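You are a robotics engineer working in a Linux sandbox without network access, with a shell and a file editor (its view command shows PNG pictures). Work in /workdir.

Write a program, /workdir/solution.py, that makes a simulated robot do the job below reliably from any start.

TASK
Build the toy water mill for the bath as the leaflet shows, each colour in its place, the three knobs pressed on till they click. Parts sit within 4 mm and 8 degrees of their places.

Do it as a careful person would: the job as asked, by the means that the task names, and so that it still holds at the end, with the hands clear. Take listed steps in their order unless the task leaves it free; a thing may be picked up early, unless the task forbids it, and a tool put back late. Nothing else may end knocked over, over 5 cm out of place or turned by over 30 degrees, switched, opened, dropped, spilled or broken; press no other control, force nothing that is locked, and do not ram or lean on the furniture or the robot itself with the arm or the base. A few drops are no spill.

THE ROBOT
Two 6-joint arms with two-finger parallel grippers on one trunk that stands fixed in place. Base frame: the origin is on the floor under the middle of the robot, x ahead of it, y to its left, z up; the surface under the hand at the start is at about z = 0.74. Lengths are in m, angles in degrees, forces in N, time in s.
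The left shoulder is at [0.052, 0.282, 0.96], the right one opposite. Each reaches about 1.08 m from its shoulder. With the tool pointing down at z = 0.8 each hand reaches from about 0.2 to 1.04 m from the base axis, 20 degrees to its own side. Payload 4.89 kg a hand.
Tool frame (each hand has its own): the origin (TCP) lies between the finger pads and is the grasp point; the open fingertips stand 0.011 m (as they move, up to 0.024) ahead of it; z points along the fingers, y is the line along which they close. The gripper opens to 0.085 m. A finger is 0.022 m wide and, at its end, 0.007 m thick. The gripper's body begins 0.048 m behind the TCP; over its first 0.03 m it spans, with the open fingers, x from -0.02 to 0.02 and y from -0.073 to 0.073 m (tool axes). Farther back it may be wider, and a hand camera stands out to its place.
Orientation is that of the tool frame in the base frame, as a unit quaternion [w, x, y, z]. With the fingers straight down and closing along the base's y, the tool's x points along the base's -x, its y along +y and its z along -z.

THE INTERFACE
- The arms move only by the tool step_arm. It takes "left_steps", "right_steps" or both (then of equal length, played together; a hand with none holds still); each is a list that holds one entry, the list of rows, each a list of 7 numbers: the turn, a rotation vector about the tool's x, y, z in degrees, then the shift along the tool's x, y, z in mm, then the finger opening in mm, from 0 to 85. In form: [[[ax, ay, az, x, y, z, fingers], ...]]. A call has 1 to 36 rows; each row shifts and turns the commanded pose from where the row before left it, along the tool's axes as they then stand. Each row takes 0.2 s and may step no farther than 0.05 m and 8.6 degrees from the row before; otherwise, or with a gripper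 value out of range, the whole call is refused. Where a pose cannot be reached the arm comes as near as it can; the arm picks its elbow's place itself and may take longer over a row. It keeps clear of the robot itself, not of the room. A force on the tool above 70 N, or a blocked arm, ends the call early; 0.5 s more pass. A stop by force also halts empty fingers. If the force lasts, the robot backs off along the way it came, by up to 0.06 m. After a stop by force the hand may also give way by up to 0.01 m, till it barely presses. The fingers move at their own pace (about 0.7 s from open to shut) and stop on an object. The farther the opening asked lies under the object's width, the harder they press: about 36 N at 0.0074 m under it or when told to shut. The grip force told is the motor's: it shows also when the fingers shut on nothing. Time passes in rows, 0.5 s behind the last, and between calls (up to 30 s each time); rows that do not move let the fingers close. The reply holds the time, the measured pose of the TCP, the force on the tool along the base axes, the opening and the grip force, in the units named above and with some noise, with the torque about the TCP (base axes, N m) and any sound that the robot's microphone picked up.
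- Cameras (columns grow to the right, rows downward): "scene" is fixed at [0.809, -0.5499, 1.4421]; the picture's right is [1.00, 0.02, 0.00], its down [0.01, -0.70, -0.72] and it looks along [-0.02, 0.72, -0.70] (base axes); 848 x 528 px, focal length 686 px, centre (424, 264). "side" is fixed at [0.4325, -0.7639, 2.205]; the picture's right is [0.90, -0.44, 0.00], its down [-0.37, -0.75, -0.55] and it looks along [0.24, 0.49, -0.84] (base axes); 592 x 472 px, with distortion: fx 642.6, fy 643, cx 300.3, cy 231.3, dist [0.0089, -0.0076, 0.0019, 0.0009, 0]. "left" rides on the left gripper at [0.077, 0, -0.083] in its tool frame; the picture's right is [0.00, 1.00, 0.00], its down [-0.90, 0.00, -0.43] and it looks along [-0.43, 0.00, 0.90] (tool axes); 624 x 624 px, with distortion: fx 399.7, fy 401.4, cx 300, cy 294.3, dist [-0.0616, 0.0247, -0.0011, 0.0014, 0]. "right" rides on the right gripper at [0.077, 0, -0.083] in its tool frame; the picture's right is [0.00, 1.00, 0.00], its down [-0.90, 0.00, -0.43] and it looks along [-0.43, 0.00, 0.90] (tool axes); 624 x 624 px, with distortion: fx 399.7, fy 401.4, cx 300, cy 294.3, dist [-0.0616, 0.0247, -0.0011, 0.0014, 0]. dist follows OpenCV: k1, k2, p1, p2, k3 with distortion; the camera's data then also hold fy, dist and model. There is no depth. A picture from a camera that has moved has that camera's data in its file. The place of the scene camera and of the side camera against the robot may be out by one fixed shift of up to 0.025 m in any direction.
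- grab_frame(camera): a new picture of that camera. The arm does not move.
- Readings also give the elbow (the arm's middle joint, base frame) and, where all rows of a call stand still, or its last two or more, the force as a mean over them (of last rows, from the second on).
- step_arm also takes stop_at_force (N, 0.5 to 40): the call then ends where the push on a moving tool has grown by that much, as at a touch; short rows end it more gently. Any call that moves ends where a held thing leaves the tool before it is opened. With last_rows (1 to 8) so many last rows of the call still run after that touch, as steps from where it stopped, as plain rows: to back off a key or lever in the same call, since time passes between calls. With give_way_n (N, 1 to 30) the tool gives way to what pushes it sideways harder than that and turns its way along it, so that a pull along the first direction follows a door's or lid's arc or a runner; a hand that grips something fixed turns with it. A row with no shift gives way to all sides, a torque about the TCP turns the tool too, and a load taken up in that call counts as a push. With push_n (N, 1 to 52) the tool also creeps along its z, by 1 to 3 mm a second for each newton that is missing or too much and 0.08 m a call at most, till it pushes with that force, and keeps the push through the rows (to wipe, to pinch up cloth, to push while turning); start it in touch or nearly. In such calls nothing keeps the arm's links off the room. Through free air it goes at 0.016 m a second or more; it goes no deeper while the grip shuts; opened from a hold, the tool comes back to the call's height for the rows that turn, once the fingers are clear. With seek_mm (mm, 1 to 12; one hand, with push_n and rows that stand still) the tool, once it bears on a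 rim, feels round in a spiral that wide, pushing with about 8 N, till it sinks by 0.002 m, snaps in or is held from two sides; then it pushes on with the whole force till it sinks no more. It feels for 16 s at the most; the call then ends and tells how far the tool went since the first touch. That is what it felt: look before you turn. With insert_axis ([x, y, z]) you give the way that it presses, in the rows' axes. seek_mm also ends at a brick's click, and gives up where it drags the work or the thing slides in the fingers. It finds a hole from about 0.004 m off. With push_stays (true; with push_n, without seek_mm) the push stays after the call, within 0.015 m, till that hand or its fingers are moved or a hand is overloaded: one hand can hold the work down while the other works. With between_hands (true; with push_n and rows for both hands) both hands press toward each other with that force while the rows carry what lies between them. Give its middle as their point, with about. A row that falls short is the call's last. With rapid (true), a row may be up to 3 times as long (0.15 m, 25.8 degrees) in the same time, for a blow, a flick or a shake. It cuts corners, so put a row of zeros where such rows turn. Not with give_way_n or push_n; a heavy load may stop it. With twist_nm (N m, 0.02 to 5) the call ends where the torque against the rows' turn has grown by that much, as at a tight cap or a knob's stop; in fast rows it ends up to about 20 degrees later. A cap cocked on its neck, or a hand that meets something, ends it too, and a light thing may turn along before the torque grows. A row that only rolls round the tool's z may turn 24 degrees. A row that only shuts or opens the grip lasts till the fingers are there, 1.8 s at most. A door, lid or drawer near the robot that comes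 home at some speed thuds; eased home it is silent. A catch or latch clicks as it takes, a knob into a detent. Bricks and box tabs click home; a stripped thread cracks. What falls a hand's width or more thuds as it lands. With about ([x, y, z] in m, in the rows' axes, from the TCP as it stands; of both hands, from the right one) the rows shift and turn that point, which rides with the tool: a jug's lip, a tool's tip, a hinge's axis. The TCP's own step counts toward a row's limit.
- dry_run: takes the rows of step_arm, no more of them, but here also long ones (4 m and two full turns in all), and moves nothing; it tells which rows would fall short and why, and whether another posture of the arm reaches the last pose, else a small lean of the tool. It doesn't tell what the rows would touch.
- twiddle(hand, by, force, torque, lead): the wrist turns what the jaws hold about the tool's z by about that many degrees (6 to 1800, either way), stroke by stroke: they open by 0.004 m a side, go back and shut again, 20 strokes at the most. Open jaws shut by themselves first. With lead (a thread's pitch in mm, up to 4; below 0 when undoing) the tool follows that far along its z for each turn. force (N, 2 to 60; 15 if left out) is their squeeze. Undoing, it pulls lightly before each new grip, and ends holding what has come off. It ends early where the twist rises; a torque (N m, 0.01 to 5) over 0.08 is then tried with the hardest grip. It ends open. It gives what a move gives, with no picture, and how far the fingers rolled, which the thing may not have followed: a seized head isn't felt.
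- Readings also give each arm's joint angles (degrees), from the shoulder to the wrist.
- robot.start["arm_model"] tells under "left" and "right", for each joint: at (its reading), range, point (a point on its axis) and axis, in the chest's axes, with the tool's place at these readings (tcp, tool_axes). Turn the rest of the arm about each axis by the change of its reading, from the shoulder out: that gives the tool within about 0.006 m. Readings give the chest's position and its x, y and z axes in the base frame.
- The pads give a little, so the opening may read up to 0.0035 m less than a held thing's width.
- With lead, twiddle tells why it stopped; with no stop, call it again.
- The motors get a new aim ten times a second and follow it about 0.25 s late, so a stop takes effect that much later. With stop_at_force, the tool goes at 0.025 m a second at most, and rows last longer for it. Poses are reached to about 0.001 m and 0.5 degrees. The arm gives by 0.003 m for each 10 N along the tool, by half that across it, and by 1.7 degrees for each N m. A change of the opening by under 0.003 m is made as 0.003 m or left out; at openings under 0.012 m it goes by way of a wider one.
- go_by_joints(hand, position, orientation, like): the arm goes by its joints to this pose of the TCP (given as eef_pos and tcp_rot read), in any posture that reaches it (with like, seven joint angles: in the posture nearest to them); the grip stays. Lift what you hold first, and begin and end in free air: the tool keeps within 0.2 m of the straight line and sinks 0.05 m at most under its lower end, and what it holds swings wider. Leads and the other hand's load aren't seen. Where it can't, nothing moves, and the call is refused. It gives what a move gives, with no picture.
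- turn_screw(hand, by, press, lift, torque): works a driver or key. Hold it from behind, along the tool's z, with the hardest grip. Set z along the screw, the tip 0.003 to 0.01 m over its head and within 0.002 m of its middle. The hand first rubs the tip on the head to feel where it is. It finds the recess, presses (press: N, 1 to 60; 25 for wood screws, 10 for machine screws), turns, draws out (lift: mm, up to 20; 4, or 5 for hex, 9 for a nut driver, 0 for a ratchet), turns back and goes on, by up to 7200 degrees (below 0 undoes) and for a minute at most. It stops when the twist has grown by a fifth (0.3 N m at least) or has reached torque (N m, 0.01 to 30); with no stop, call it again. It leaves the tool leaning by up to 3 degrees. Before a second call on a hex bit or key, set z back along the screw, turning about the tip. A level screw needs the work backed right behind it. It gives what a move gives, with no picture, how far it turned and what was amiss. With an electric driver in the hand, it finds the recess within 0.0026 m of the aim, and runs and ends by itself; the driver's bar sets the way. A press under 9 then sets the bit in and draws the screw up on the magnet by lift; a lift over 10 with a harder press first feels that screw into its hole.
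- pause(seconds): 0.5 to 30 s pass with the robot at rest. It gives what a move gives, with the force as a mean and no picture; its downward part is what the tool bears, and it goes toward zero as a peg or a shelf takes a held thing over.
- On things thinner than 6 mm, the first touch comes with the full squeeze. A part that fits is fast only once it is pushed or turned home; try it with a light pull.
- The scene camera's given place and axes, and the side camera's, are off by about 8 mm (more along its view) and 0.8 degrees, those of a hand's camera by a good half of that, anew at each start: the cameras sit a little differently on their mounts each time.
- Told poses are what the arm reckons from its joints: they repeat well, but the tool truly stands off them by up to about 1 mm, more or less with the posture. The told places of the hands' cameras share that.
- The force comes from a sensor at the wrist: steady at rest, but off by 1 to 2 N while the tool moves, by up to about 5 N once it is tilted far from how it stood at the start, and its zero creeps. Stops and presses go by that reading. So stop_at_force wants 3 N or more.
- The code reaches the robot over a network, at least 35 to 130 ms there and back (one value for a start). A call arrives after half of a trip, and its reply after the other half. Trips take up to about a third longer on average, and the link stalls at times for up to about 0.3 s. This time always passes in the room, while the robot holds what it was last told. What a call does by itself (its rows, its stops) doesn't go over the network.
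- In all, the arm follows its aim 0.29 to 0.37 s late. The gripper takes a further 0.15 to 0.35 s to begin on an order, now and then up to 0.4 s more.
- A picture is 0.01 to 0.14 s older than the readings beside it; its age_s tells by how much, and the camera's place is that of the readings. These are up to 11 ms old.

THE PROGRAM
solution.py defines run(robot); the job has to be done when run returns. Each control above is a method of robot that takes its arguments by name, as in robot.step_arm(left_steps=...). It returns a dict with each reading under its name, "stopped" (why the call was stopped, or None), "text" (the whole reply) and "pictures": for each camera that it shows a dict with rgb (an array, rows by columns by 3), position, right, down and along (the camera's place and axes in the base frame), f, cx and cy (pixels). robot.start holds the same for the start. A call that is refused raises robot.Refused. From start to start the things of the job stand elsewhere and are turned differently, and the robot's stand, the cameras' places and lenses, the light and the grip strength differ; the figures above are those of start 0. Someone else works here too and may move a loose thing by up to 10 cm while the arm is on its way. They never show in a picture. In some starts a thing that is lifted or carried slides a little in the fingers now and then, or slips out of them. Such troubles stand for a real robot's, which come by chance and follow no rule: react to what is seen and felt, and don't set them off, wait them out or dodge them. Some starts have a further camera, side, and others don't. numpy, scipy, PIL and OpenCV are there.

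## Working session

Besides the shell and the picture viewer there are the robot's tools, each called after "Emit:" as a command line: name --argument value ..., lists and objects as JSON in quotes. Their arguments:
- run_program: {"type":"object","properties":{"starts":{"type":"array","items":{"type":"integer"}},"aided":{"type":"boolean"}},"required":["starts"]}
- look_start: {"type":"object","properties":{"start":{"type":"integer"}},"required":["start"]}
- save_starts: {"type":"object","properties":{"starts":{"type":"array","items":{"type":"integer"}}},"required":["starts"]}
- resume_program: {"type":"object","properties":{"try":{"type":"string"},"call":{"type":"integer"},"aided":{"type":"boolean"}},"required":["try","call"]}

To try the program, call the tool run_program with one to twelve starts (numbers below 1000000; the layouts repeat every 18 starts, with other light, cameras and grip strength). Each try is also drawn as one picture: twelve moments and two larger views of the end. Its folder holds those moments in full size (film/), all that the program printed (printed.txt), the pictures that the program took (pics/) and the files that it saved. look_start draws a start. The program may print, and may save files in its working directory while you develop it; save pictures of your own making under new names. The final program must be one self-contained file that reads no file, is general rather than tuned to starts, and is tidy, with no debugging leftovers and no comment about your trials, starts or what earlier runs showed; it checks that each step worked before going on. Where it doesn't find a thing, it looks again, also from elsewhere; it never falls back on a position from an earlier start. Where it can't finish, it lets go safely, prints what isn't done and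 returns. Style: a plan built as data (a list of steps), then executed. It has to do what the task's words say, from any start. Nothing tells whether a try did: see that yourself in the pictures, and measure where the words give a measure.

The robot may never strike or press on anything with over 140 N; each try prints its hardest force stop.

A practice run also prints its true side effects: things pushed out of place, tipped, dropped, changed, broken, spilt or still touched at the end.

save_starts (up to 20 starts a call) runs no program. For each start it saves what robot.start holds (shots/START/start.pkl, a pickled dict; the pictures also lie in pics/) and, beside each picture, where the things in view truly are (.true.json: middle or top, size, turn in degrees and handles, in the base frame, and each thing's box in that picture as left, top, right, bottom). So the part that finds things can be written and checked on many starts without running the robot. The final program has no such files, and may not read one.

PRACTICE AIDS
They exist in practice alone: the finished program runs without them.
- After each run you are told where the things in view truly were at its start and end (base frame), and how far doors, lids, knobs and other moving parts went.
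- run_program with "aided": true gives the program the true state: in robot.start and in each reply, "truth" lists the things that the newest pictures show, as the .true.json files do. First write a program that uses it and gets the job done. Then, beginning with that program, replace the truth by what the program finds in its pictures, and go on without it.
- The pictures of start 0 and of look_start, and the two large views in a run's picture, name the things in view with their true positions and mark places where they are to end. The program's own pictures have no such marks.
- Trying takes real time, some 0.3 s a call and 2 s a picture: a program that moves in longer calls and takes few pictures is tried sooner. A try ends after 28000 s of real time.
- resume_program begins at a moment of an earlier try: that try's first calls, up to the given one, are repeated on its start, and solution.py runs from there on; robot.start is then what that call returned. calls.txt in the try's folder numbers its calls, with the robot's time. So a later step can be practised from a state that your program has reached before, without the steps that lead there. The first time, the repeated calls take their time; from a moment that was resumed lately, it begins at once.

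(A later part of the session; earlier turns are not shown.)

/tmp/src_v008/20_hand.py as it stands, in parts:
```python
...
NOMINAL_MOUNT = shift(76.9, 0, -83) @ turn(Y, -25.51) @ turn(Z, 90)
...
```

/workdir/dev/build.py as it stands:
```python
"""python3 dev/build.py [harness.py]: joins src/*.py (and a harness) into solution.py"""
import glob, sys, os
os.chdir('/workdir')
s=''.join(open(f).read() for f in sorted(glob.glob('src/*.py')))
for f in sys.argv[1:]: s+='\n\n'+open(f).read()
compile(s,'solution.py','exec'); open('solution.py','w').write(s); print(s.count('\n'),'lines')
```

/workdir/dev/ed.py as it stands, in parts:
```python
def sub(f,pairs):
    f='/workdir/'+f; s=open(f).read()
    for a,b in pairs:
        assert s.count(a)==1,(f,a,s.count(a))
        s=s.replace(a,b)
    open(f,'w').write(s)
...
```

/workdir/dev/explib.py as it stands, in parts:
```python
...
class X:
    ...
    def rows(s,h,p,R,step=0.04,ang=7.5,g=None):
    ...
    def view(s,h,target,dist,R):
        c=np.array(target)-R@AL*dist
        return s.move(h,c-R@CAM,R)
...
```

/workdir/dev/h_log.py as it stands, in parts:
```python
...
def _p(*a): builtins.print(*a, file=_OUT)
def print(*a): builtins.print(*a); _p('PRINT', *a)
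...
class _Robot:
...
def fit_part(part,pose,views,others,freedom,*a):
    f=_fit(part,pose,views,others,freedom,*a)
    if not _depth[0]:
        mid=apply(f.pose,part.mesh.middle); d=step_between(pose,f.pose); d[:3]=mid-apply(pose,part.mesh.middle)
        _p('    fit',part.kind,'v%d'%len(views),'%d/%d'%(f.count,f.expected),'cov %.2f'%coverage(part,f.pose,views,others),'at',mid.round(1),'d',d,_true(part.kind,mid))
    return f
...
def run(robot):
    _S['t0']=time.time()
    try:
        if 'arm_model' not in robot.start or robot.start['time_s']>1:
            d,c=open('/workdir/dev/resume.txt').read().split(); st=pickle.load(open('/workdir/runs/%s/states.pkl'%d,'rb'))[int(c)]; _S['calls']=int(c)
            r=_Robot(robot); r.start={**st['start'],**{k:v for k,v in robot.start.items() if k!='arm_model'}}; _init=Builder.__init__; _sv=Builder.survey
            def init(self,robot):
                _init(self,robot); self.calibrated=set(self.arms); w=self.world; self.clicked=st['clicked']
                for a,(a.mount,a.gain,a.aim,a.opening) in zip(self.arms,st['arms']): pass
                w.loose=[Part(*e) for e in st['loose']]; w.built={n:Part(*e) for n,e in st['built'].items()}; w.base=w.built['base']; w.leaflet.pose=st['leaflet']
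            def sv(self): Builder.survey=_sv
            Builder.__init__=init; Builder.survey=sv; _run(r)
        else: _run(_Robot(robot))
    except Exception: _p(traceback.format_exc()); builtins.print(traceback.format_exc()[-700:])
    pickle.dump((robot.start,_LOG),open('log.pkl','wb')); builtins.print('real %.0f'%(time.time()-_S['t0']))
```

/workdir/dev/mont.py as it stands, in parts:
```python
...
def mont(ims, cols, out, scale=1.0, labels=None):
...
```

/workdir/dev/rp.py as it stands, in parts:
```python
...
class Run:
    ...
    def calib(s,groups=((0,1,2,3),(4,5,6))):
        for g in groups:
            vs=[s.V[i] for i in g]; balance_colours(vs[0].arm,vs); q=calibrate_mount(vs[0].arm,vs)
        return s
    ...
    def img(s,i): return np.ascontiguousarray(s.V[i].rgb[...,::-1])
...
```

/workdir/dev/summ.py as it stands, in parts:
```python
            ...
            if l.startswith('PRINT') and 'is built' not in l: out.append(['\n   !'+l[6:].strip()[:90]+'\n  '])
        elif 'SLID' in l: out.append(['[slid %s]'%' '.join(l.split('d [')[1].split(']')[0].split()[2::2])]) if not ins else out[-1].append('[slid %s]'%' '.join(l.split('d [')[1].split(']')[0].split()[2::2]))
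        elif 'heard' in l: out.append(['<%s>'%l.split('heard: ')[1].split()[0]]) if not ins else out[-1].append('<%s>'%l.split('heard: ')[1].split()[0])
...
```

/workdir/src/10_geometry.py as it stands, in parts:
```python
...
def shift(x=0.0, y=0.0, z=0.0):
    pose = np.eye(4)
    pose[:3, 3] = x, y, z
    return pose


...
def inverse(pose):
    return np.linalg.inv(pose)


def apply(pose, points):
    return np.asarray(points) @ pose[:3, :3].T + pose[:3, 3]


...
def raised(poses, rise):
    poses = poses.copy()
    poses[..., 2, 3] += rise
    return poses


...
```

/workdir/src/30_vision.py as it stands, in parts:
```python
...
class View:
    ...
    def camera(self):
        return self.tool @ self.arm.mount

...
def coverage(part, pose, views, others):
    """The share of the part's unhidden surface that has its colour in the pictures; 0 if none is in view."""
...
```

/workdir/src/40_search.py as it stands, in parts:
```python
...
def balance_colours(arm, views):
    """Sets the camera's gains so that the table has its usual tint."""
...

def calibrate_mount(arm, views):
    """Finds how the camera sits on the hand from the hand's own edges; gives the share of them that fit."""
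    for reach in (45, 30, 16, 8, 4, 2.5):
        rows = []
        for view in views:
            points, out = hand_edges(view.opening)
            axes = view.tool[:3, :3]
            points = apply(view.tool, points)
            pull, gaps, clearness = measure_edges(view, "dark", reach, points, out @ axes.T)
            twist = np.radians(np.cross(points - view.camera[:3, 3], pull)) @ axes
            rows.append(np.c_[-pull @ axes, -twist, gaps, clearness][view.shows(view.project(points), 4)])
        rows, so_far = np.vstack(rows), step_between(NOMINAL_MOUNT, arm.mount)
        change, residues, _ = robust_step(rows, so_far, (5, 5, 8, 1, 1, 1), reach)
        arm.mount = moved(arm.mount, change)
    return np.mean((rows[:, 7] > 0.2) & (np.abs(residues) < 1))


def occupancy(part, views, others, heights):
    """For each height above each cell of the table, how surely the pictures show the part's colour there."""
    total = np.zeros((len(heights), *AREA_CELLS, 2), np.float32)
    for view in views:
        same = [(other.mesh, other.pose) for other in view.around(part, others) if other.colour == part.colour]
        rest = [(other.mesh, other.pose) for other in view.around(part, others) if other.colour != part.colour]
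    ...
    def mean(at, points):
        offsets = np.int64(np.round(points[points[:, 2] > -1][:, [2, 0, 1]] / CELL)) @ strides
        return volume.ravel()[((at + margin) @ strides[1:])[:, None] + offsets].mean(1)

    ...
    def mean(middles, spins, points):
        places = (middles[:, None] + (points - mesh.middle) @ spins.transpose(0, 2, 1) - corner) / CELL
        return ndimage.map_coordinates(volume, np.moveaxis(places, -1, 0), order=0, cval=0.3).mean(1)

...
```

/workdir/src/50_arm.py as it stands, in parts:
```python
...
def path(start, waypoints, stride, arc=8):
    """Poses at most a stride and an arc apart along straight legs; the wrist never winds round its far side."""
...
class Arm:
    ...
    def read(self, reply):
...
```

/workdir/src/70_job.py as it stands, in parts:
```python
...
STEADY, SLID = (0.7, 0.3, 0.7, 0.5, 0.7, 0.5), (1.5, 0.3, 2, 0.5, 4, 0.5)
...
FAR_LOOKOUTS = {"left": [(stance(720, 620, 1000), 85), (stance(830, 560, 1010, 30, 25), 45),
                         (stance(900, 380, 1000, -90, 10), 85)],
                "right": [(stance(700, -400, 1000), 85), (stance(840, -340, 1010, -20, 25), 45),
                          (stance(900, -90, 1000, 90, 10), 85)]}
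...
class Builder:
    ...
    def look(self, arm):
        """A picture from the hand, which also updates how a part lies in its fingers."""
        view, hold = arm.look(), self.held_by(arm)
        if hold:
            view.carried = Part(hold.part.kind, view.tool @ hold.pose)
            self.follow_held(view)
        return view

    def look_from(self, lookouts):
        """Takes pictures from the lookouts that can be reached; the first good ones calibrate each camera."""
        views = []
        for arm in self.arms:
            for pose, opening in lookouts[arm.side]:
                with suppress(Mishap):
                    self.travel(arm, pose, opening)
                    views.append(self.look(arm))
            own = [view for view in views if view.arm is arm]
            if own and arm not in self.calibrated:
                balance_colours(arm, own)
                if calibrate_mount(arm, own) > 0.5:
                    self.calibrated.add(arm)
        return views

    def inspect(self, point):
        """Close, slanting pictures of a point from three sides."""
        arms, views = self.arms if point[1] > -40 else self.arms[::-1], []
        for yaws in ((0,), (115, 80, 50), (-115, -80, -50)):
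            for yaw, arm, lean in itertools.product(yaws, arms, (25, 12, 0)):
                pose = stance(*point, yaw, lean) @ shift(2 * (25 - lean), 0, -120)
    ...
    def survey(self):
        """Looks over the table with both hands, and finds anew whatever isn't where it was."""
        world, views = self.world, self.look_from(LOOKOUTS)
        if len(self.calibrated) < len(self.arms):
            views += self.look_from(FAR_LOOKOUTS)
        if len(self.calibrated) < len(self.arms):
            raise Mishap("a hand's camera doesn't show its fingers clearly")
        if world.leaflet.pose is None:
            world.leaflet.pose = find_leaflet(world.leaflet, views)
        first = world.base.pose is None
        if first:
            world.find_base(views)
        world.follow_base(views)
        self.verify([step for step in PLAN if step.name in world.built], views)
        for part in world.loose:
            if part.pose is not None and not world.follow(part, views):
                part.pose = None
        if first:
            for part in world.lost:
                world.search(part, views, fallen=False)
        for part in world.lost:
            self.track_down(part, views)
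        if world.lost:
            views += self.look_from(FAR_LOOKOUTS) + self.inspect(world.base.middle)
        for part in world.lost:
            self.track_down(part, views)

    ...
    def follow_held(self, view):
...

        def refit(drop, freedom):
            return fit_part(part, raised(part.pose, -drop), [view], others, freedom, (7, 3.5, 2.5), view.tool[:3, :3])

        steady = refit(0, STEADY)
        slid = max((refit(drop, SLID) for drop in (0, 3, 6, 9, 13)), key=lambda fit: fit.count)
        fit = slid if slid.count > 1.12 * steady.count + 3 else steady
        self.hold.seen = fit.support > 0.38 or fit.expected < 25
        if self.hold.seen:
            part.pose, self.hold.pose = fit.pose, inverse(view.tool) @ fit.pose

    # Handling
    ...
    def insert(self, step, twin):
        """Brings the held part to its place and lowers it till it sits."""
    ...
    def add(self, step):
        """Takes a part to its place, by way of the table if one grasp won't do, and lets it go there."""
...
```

```bash
cd /workdir; cat > /tmp/e.py <<'E'
import sys; sys.path.insert(0,'/workdir/dev')
from ed import *
sub('40_search',[('''def calibrate_mount(arm, views):
    """Finds how the camera sits on the hand from the hand's own edges; gives the share of them that fit."""
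    for reach in (45, 30, 16, 8, 4, 2.5):
''','''def fit_mount(arm, views, guess):
    """Moves the camera's mount from a guess till the hand's own edges fit; gives the share of them that do."""
    arm.mount = guess
    for reach in (45, 30, 16, 8, 4, 2.5):
'''),('''    return np.mean((rows[:, 7] > 0.2) & (np.abs(residues) < 1))
''','''    return np.mean((rows[:, 7] > 0.2) & (np.abs(residues) < 1))


def calibrate_mount(arm, views):
    """Finds how the camera sits on the hand; gives the share of the hand's edges that bear it out."""
    fits = [(fit_mount(arm, views, NOMINAL_MOUNT @ shift(z=ahead)), arm.mount) for ahead in (0, -8, 8, -16, 16)]
    return fit_mount(arm, views, max(fits, key=lambda fit: fit[0])[1])
''')])
sub('70_job',[('''        """Takes pictures from the lookouts that can be reached; the first good ones calibrate each camera."""''','''        """Takes pictures from the lookouts that can be reached."""'''),
('''                    views.append(self.look(arm))
            own = [view for view in views if view.arm is arm]
            if own and arm not in self.calibrated:
                balance_colours(arm, own)
                if calibrate_mount(arm, own) > 0.5:
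                    self.calibrated.add(arm)
        return views
''','''                    views.append(self.look(arm))
        return views

    def calibrate(self, views):
        """Calibrates the cameras that still need it; tells whether both are now good."""
        for arm in self.arms:
            own = [view for view in views if view.arm is arm]
            if own and arm not in self.calibrated:
                balance_colours(arm, own)
                if calibrate_mount(arm, own) > 0.6:
                    self.calibrated.add(arm)
        return len(self.calibrated) == len(self.arms)
'''),
('''        if len(self.calibrated) < len(self.arms):
            views += self.look_from(FAR_LOOKOUTS)
        if len(self.calibrated) < len(self.arms):
''','''        if not self.calibrate(views):
            views += self.look_from(FAR_LOOKOUTS)
        if not self.calibrate(views):
''')])
E
cat dev/ed.py; python3 /tmp/e.py; grep -h "SLID" runs/0{08,09,10,11,12}*/out.txt | cut -c1-130; grep -c "slipped" runs/0{08,09,10,11,12}*/out.txt | grep -v ":0"; for r in 010_start1 011_start12 011_start10; do echo $r; grep -B11 -m1 "short bridge slipped" runs/$r/out.txt | cut -c1-260; done
```

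```text
def sub(f,pairs):
    f='/workdir/'+f; s=open(f).read()
    for a,b in pairs:
        assert s.count(a)==1,(f,a,s.count(a))
        s=s.replace(a,b)
    open(f,'w').write(s)
def between(f,a,b,new):
    f='/workdir/'+f; s=open(f).read(); i=s.index(a); j=s.index(b,i+1) if b else len(s)
    open(f,'w').write(s[:i]+new+s[j:])
    SLID red wheel 107/109 d [-0.59 -0.02 -3.29  0.07 -0.52 -0.04] true-est [ 0.51  0.12 -0.7 ] tilt 1 yaw -89.0
    SLID pink wheel 96/96 d [  0.04  -0.59 -10.59   0.36   0.09   0.04] true-est [-0.01 -0.27 -0.18] tilt 1 yaw -89.0
    SLID sieve 38/42 d [-1.86  0.15 -1.99 -0.   -0.04 -0.02] true-est [ 0.82  0.16 -3.27] tilt 0 yaw -108.0
    SLID sieve 4/28 d [ -0.99   0.12 -10.19   0.03   1.18   0.02] true-est [-0.27 -0.34  9.61] tilt 0 yaw -97.0
runs/008_start1/out.txt:4
runs/009_start1/out.txt:1
runs/010_start1/out.txt:1
runs/011_start10/out.txt:2
runs/011_start12/out.txt:1
010_start1
PERFORM short bridge call 235 real 460
TAKE short bridge left cost 3.2 w 50 bite 2.5 -0/-105>-0/-89 real 460
  #236 t555 l n17  [680.5 -71.  875.6] F [-0.38, 0.52, -0.22] w 62.4  g-p [-0.1 -0.9  1. ]
  #237 LOOK left pic 76
    fit short bridge v1 219/238 cov 0.95 at [680.8 -71.6 743.8] d [ 0.39  0.31 -0.18  0.03 -0.01  0.  ] true-est [ 0.22 -0.39  0.18] tilt 0 yaw -105.0
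  #238 t560 l n7 6 [680.6 -71.4 762.4] F [-0.37, 0.43, -0.39] w 62.4  g-p [ 0.2 -0.2  0.3]
  #239 LOOK left pic 77
    fit short bridge v1 214/276 cov 0.88 at [680.3 -72.9 743.7] d [-0.49 -1.29 -0.35  0.    0.01  0.11] true-est [0.7  0.9  0.35] tilt 0 yaw -105.0
  #240 t563 l n1  [680.6 -71.4 762.6] F [-0.45, 0.47, -0.21] w 50.1 
INSERT  real 467
  #241 t565 l n9  [680.7 -71.7 818.2] F [-0.53, 0.97, -0.57] w 43.1 stopped in row 9 (left hand): the held thing left the tool; the commanded pose is now the measured one g-p [0.1 0.1 0.6]
PRINT short bridge: the short bridge slipped out of the fingers
011_start12
PERFORM short bridge call 263 real 582
TAKE short bridge left cost 4.5 w 50 bite 1 7/-91>8/-87 real 582
  #264 t600 l n18  [ 755.1 -152.8  877.1] F [0.38, 0.69, 1.19] w 62.4  g-p [ 1.5 -0.3  0.8]
  #265 LOOK left pic 84
    fit short bridge v1 211/239 cov 0.96 at [ 757.5 -156.5  744. ] d [ 0.99 -0.76 -0.05  0.    0.    0.05] true-est [0.48 1.49 0.05] tilt 0 yaw -90.0
  #266 t606 l n7 6 [ 758.  -153.4  763.4] F [0.05, 0.4, 1.75] w 62.4  g-p [-0.5 -0.5  0.6]
  #267 LOOK left pic 85
    fit short bridge v1 197/264 cov 0.94 at [ 757.8 -156.8  743.5] d [ 0.25 -0.34 -0.51 -0.05  0.   -0.01] true-est [0.23 1.82 0.51] tilt 0 yaw -90.0
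  #268 t608 l n1  [ 758.  -153.4  763.5] F [-0.02, 0.47, 2.02] w 50.0 
INSERT  real 589
  #269 t610 l n9  [ 758.3 -153.5  820.5] F [0.35, 0.73, 0.99] w 43.2 stopped in row 9 (left hand): the held thing left the tool; the commanded pose is now the measured one g-p [-0.8 -0.4 -0.2]
PRINT short bridge: the short bridge slipped out of the fingers
011_start10
TAKE short bridge left cost 3.0 w 50 bite 2.5 0/-89>-0/-92 real 587
  #253 t589 l n17  [689.4 -86.5 876.7] F [0.26, 0.13, 0.51] w 62.5  g-p [ 0.2  0.  -0.1]
  #254 LOOK left pic 85
    fit short bridge v1 216/233 cov 0.96 at [689.5 -86.3 743.9] d [-0.1   0.15 -0.13  0.02 -0.    0.22] true-est [-0.46  0.34  0.13] tilt 0 yaw -89.0
  #255 t595 l n7 6 [689.4 -85.9 763.1] F [0.39, -0.2, 0.87] w 62.5  g-p [ 0.1 -0.4 -0.4]
  #256 LOOK left pic 86
    fit short bridge v1 238/279 cov 0.95 at [689.5 -87.2 743.3] d [ 0.05 -0.89 -0.73  0.07  0.    0.03] true-est [-0.52  1.23  0.73] tilt 0 yaw -89.0
  #257 t597 l n1  [689.3 -86.  763.2] F [0.31, 0.05, 1.95] w 50.0 
INSERT  real 594
  #258 t599 l n9  [689.1 -86.  819.5] F [0.18, 0.3, -0.16] w 50.0  g-p [ 0.4 -0.3  0.4]
  #259 t604 l n22  [864.5 207.7 972.2] F [-0.1, 0.5, 0.5] w 42.0 heard: thud stopped in row 21 (left hand): the held thing left the tool; the commanded pose is now the measured one g-p [ 0.1 -0.3  0.4]
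PRINT short bridge: the short bridge slipped out of the fingersTraceback (most recent call last):
  File "/tmp/e.py", line 3, in <module>
    sub('40_search',[('''def calibrate_mount(arm, views):
    ~~~^^^^^^^^^^^^^^^^^^^^^^^^^^^^^^^^^^^^^^^^^^^^^^^^^^
        """Finds how the camera sits on the hand from the hand's own edges; gives the share of them that fit."""
        ^^^^^^^^^^^^^^^^^^^^^^^^^^^^^^^^^^^^^^^^^^^^^^^^^^^^^^^^^^^^^^^^^^^^^^^^^^^^^^^^^^^^^^^^^^^^^^^^^^^^^^^^
    ...<12 lines>...
        return fit_mount(arm, views, max(fits, key=lambda fit: fit[0])[1])
        ^^^^^^^^^^^^^^^^^^^^^^^^^^^^^^^^^^^^^^^^^^^^^^^^^^^^^^^^^^^^^^^^^^
    ''')])
    ^^^^^^
  File "/workdir/dev/ed.py", line 2, in sub
    f='/workdir/'+f; s=open(f).read()
                       ~~~~^^^
FileNotFoundError: [Errno 2] No such file or directory: '/workdir/40_search'
```

```bash
cd /workdir; sed -i "s#f='/workdir/'+f; s=open#f='/workdir/'+(f if '.' in f else 'src/'+f+'.py'); s=open#" dev/ed.py; python3 /tmp/e.py; grep "held short bridge" runs/0{09,10,11,12}*/out.txt | cut -c6-150; grep -h "slipped" runs/0{08,09,10,11,12}*/out.txt; grep -h "held" runs/01[012]*/out.txt | grep -v stopped | python3 -c "
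import sys,re,collections,numpy as np
D=collections.defaultdict(list)
for l in sys.stdin:
    m=re.match(r'\s+held (.*?) (\d+)/(\d+) d \[(.*?)\]',l)
    if m: D[m[1]].append([float(x) for x in m[4].split()]+[int(m[2])/max(1,int(m[3])),int(m[3])])
np.set_printoptions(precision=2,suppress=True,linewidth=200)
for k,v in D.items(): v=np.array(v); print('%-14s'%k,len(v),'dz mean %.2f min %.2f'%(v[:,2].mean(),v[:,2].min()),'support min %.2f mean %.2f'%(v[:,6].min(),v[:,6].mean()),'expected',v[:,7].min(),v[:,7].mean().round())
"
```

```text
009_start3/out.txt:    held short bridge 157/167 d [ 0.02  0.56  0.06  0.17 -0.03  0.12] true-est [0.12 1.08 0.87] tilt 0 yaw -90.0
009_start3/out.txt:    held short bridge 178/184 d [-0.04 -0.61 -0.49  0.09  0.01 -0.02] true-est [-0.04  1.89  0.76] tilt 0 yaw -91.0
010_start1/out.txt:    held short bridge 186/200 d [-0.01  0.04 -0.07  0.19 -0.22  0.  ] true-est [-0.52  0.02  0.38] tilt 0 yaw -89.0
010_start1/out.txt:    held short bridge 185/202 d [ 0.    0.02  0.08  0.   -0.11  0.01] true-est [-0.28  0.3  -0.4 ] tilt 0 yaw -89.0
010_start7/out.txt:    held short bridge 224/235 d [-0.    0.34  0.29  0.08 -0.2   0.14] true-est [-0.18  0.15 -0.8 ] tilt 0 yaw -87.0
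010_start7/out.txt:    held short bridge 209/234 d [-0.01  0.01  0.02  0.   -0.07 -0.  ] true-est [-0.7  -0.47 -0.42] tilt 0 yaw -86.0
010_start8/out.txt:    held short bridge 192/215 d [-0.   -0.18 -0.24 -0.01 -0.1  -0.05] true-est [ 0.31 -1.04 -0.12] tilt 0 yaw -82.0
010_start8/out.txt:    held short bridge 190/214 d [-0.   -0.   -0.03 -0.01 -0.03  0.  ] true-est [ 0.49 -0.75 -0.09] tilt 0 yaw -81.0
011_start11/out.txt:    held short bridge 182/184 d [ 0.05  0.1  -0.19 -0.06  0.08 -0.1 ] true-est [ 0.13 -0.58  0.88] tilt 0 yaw 84.0
011_start11/out.txt:    held short bridge 176/184 d [-0.01 -0.19  0.1   0.02 -0.05 -0.01] true-est [ 0.21 -0.49  0.67] tilt 0 yaw 84.0
011_start12/out.txt:    held short bridge 228/240 d [-0.01  0.95  0.29 -0.23 -0.15  0.08] true-est [0.11 0.85 0.2 ] tilt 0 yaw -88.0
011_start12/out.txt:    held short bridge 227/240 d [-0.01  0.04  0.09  0.01 -0.08  0.  ] true-est [-0.08  0.66  0.52] tilt 0 yaw -88.0
011_start4/out.txt:    held short bridge 184/188 d [-0.02 -0.02 -0.16 -0.04  0.17 -0.11] true-est [0.23 0.96 0.63] tilt 0 yaw -90.0
011_start4/out.txt:    held short bridge 175/184 d [ 0.02  0.22  0.2   0.03  0.07 -0.02] true-est [ 0.51  0.44 -0.07] tilt 0 yaw -89.0
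011_start5/out.txt:    held short bridge 243/243 d [-0.    0.08 -0.16 -0.05 -0.18  0.05] true-est [-0.35  0.19  0.45] tilt 0 yaw -80.0
011_start5/out.txt:    held short bridge 243/243 d [-0.01 -0.01 -0.04  0.01 -0.12  0.  ] true-est [-0.54  0.21  0.69] tilt 0 yaw -80.0
011_start6/out.txt:    held short bridge 183/189 d [ 0.    0.68  0.15 -0.1  -0.06  0.14] true-est [-0.09 -0.44 -0.79] tilt 0 yaw -89.0
011_start6/out.txt:    held short bridge 175/193 d [-0.    0.13  0.34  0.06 -0.02  0.01] true-est [-0.8  -0.61 -0.73] tilt 0 yaw -88.0
011_start9/out.txt:    held short bridge 217/231 d [-0.06  0.09 -0.15 -0.04 -0.1  -0.09] true-est [-0.38 -0.2  -0.4 ] tilt 0 yaw -89.0
011_start9/out.txt:    held short bridge 210/224 d [-0.   -0.   -0.01  0.01 -0.05  0.02] true-est [ 0.22  0.31 -0.39] tilt 0 yaw -89.0
012_start10/out.txt:    held short bridge 187/195 d [-0.03  0.71  0.18 -0.13 -0.12  0.37] true-est [ 0.7  -0.11  0.45] tilt 0 yaw -92.0
012_start10/out.txt:    held short bridge 187/195 d [ 0.    0.03  0.07  0.02 -0.05  0.  ] true-est [-0.41 -0.03  0.48] tilt 0 yaw -92.0
012_start13/out.txt:    held short bridge 160/173 d [-0.03  0.28  0.08  0.31 -0.24  0.11] true-est [-0.18  0.69 -0.67] tilt 0 yaw -92.0
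012_start13/out.txt:    held short bridge 161/175 d [-0.01  0.05  0.07 -0.01 -0.12 -0.  ] true-est [ 0.02 -0.06 -0.05] tilt 0 yaw -92.0
012_start15/out.txt:    held short bridge 224/227 d [-0.05 -0.81  0.24  0.06 -0.07 -0.01] true-est [-0.38 -0.13  0.13] tilt 0 yaw 82.0
012_start15/out.txt:    held short bridge 217/227 d [-0.   -0.03  0.07 -0.01 -0.01 -0.01] true-est [-0.18 -0.29 -0.44] tilt 0 yaw 83.0
012_start2/out.txt:    held short bridge 228/241 d [-0.01  0.13  0.19 -0.18  0.07 -0.11] true-est [-0.23  0.91 -0.  ] tilt 0 yaw -90.0
012_start2/out.txt:    held short bridge 224/240 d [-0.01 -0.04 -0.12 -0.02 -0.04  0.  ] true-est [0.23 0.45 0.82] tilt 0 yaw -92.0
012_start4/out.txt:    held short bridge 183/187 d [-0.03  0.34 -0.22 -0.1  -0.05 -0.01] true-est [0.02 0.36 0.71] tilt 0 yaw -90.0
012_start4/out.txt:    held short bridge 200/210 d [ 0.   -0.31 -0.02  0.13  0.08 -0.03] true-est [0.32 0.87 0.13] tilt 0 yaw -89.0
PRINT pink wheel: the pink wheel slipped out of the fingers
PRINT middle white knob: the white knob slipped out of the fingers
PRINT middle white knob: the white knob slipped out of the fingers
PRINT middle white knob: the white knob slipped out of the fingers
PRINT long bridge: the long bridge slipped out of the fingers
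PRINT short bridge: the short bridge slipped out of the fingers
PRINT purple pillar: the purple pillar slipped out of the fingers
PRINT short bridge: the short bridge slipped out of the fingers
PRINT short bridge: the short bridge slipped out of the fingers
red wheel      35 dz mean -0.12 min -0.47 support min 0.92 mean 0.98 expected 57.0 93.0
yellow wheel   36 dz mean -0.02 min -0.31 support min 0.87 mean 0.96 expected 99.0 113.0
buoy           37 dz mean 0.06 min -0.25 support min 0.70 mean 0.86 expected 56.0 62.0
orange pillar  94 dz mean -0.15 min -0.87 support min 0.43 mean 0.83 expected 83.0 96.0
purple pillar  34 dz mean -0.12 min -0.80 support min 0.84 mean 0.96 expected 87.0 94.0
long bridge    41 dz mean -0.05 min -0.59 support min 0.28 mean 0.76 expected 191.0 256.0
pink wheel     40 dz mean -0.09 min -1.53 support min 0.70 mean 0.92 expected 90.0 105.0
spinner        30 dz mean -0.24 min -0.98 support min 0.86 mean 0.94 expected 79.0 87.0
small funnel   31 dz mean 0.10 min -0.17 support min 0.76 mean 0.90 expected 66.0 76.0
red knob       30 dz mean -0.08 min -0.29 support min 0.80 mean 0.94 expected 34.0 36.0
green pillar   61 dz mean -0.03 min -0.32 support min 0.74 mean 0.92 expected 32.0 91.0
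short bridge   28 dz mean 0.04 min -0.24 support min 0.89 mean 0.95 expected 173.0 211.0
white knob     52 dz mean 0.02 min -0.24 support min 0.69 mean 0.95 expected 9.0 18.0
large funnel   26 dz mean -0.11 min -0.93 support min 0.59 mean 0.80 expected 98.0 109.0
sieve          25 dz mean 0.15 min -0.86 support min 0.91 mean 0.99 expected 31.0 34.0
```

```bash
cd /workdir; cat > /tmp/e.py <<'E'
import sys; sys.path.insert(0,'/workdir/dev')
from ed import *
sub('70_job',[('''        def refit(drop, freedom):
            return fit_part(part, raised(part.pose, -drop), [view], others, freedom, (7, 3.5, 2.5), view.tool[:3, :3])

        steady = refit(0, STEADY)
        slid = max((refit(drop, SLID) for drop in (0, 3, 6, 9, 13)), key=lambda fit: fit.count)
        fit = slid if slid.count > 1.12 * steady.count + 3 else steady
        self.hold.seen = fit.support > 0.38 or fit.expected < 25
        if self.hold.seen:
            part.pose, self.hold.pose = fit.pose, inverse(view.tool) @ fit.pose
''','''        def refit(drop, freedom):
            return fit_part(part, raised(part.pose, -drop), [view], others, freedom, (7, 3.5, 2.5), view.tool[:3, :3])

        steady = refit(0, STEADY)
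        slid = max((refit(drop, SLID) for drop in (0, 3, 6, 9, 13)), key=lambda fit: fit.count)
        fit = slid if slid.count > 1.12 * steady.count + 3 and slid.support > 0.5 else steady
        if fit.support > 0.38:
            part.pose, self.hold.pose = fit.pose, inverse(view.tool) @ fit.pose
        self.hold.seen = fit.support > 0.38 or coverage(part, part.pose, [view], others) > 0.8
''')])
E
python3 /tmp/e.py
cat > dev/h_drop.py <<'E'
# development harness: lets go of carried things at random, to practise the recovery (goes after h_log.py)
_RNG=np.random.default_rng(); _D=dict(hold=None,left=None,n=0); _P_DROP=0.25; _MAX_DROPS=6; _ONLY=None
_sa=_Robot.step_arm
def _step(s,**k):
    b=_S['b']; h=b and b.hold
    if h is not _D['hold']:
        p=_P_DROP if _ONLY is None else _ONLY.get(h.part.kind,0) if h else 0
        _D['hold']=h; _D['left']=int(_RNG.uniform(4,46)) if h and _RNG.random()<p and _D['n']<_MAX_DROPS else None
    key=[a for a in k if a.endswith('_steps')][0]; rows=k[key][0]
    if h and _D['left'] is not None and key.startswith(h.arm.side) and len(rows)>1:
        if _D['left']>=len(rows): _D['left']-=len(rows)
        else:
            i=_D['left']; _D['left']=None; _D['n']+=1; w=rows[-1][6]; wide=min(85.,w+20)
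            rows=[r[:6]+[wide if j>=i else w] for j,r in enumerate(rows[:i+3])]
            _p('FORCED DROP',h.part.kind,'row',i)
            r=_sa(s,**{key:[rows]}); s.r.pause(seconds=1.5); _S['calls']+=1
            z=apply(h.pose,h.part.mesh.middle); _p('   at',np.array(r[h.arm.side+'_eef_pos'])*1000)
            r=dict(_sa(s,**{key:[[[0.]*6+[w]]]})); r['stopped']='forced'; return r
    return _sa(s,**k)
_Robot.step_arm=_step
E
cd dev; cat > /tmp/a.py <<'E'
import sys; sys.path.insert(0,'/workdir/dev')
from rp import *
import re
R=Run('012_start15').calib(); L=open(R.dir+'/out.txt').read().split('\n')
k=[i for i,l in enumerate(L) if 'SLID' in l][0]; print('\n'.join(l[:150] for l in L[k-12:k+14]))
n=int([l for l in L[:k] if 'LOOK' in l][-1].split('pic ')[1].split()[0])
mont([R.img(i)[200:560,120:480] for i in (n-2,n-1,n,n+1)],4,'/workdir/view/a.png',1.2)
E
python3 /tmp/a.py
```

```text
  #344 LOOK left pic 111
    fit sieve v1 51/63 cov 0.81 at [657.  414.4 752.8] d [ 0.69 -0.18 -0.2   0.   -0.02  0.15] true-est [-0.97 -0.36  0.2 ] tilt 0 yaw -70.0
  #345 t780 l n1  [653.  413.7 777.2] F [-0.36, -0.27, 0.93] w 13.9 
INSERT  real 737
  #346 t782 l n9  [653.  414.  819.3] F [-0.72, -0.03, 0.65] w 13.9  g-p [ 0.6 -0.4  0.2]
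  #347 t788 l n21  [ 871.7  203.4 1011. ] F [-0.21, 0.12, 0.5] w 13.9  g-p [ 0.2 -0.3  1. ]
  #348 LOOK left pic 112
    held sieve 31/31 d [-0.05 -0.03  0.27  0.01  0.3   0.02] true-est [-0.47  0.19  0.15] tilt 0 yaw -97.0
    fit base v1 156/156 cov 0.93 at [869.1 153.2 768. ] d [-0.05  0.16 -0.05  0.   -0.    0.07] true-est [-0.13 -0.21  0.05] tilt 0 yaw -97.0
    fit large funnel v1 53/54 cov 0.66 at [875.7 202.2 932.4] d [ 0.05 -0.39  0.01  0.01  0.    0.01] true-est [ 0.33 -0.24 -0.42] tilt 0 yaw -33.0
  #349 t789 l n4 6 [ 872.3  202.7 1001.7] F [-0.19, -0.32, 1.13] w 13.9  g-p [-0.5  0.1  0. ]
  #350 LOOK left pic 113
    SLID sieve 4/28 d [ -0.99   0.12 -10.19   0.03   1.18   0.02] true-est [-0.27 -0.34  9.61] tilt 0 yaw -97.0
    fit base v1 160/160 cov 0.92 at [869.5 153.3 768. ] d [ 0.35  0.12 -0.02  0.   -0.   -0.02] true-est [-0.48 -0.33  0.02] tilt 0 yaw -97.0
    fit large funnel v2 108/120 cov 0.64 at [875.8 202.3 932.5] d [-0.26 -0.06  0.    0.01  0.   -0.  ] true-est [ 0.23 -0.3  -0.45] tilt 0 yaw -33.0
  #351 t791 l n4  [ 871.9  202.6 1005.4] F [-0.11, 0.13, 0.7] w 13.9  g-p [0.2 0.2 0.5]
  #352 t795 l n14 5 [872.5 202.6 988.8] F [-0.29, -0.14, 1.02] w 13.9  g-p [-0.4  0.2  0.4]
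RELEASE  real 748
  #353 t796 l n1  [872.5 202.6 988.8] F [-0.25, -0.16, 1.08] w 22.8 
  #354 t799 l n9  [ 872.2  202.6 1012.8] F [-0.24, 0.19, 0.44] w 22.8  g-p [-0.1  0.2  0.4]
  #355 LOOK left pic 114
    fit base v1 162/162 cov 0.93 at [869.  153.4 768. ] d [-0.44  0.03 -0.04  0.    0.   -0.01] true-est [-0.04 -0.36  0.04] tilt 0 yaw -97.0
    check sieve True v1 6/6 cov 0.76 off [ 0.76 -0.3   0.68] true-est [ 0.79 -0.13 -0.64] tilt 0 yaw -97.0
INSPECT  real 751
  #356 t801 l n6  [818.8 154.9 983.1] F [0.08, -0.13, 1.44] w 85.2  g-p [ 0.3 -0.7  0.1]
  #357 LOOK left pic 115
```

View /workdir/view/a.png

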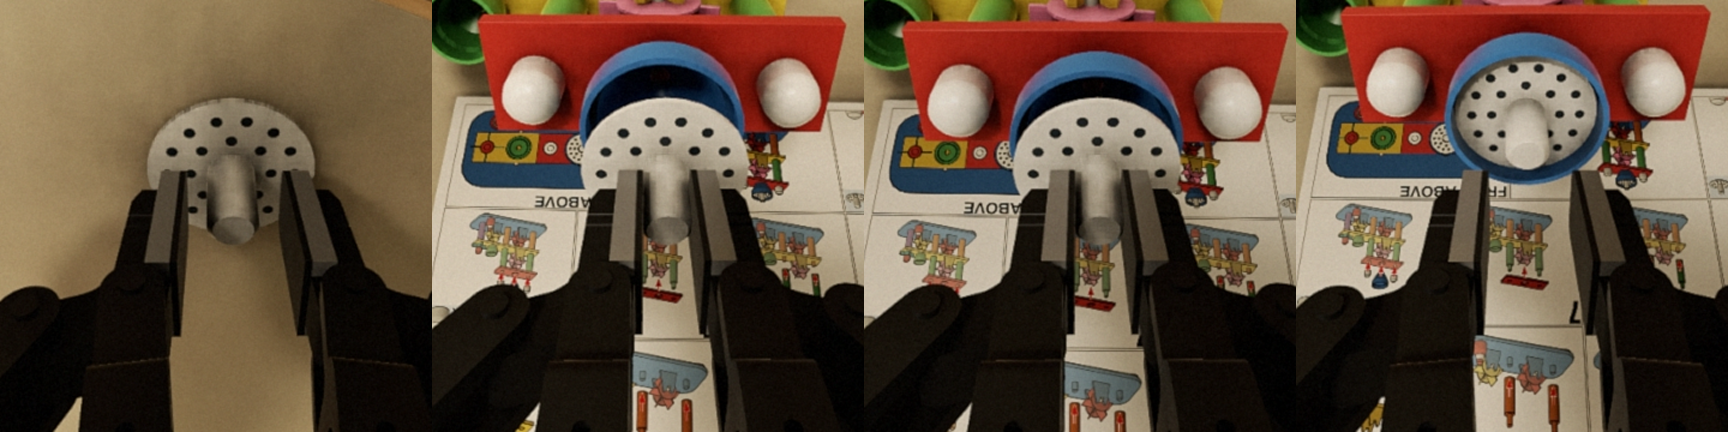

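```bash
cd /workdir; cat > /tmp/e.py <<'E'
import sys; sys.path.insert(0,'/workdir/dev')
from ed import *
sub('70_job',[('''steady.count + 3 and slid.support > 0.5 else''','''steady.count + 3 and slid.support > steady.support + 0.05 else''')])
sub('dev/summ.py',[("""        elif 'SLID' in l:""","""        elif l.startswith('FORCED'): out.append(['\\n  DROP'+l[11:].split(' row')[0]])
        elif l.startswith('   at '): out.append([l.strip()])
        elif 'SLID' in l:""")])
E
python3 /tmp/e.py; python3 dev/build.py dev/h_log.py dev/h_drop.py
```

```text
2059 lines
```

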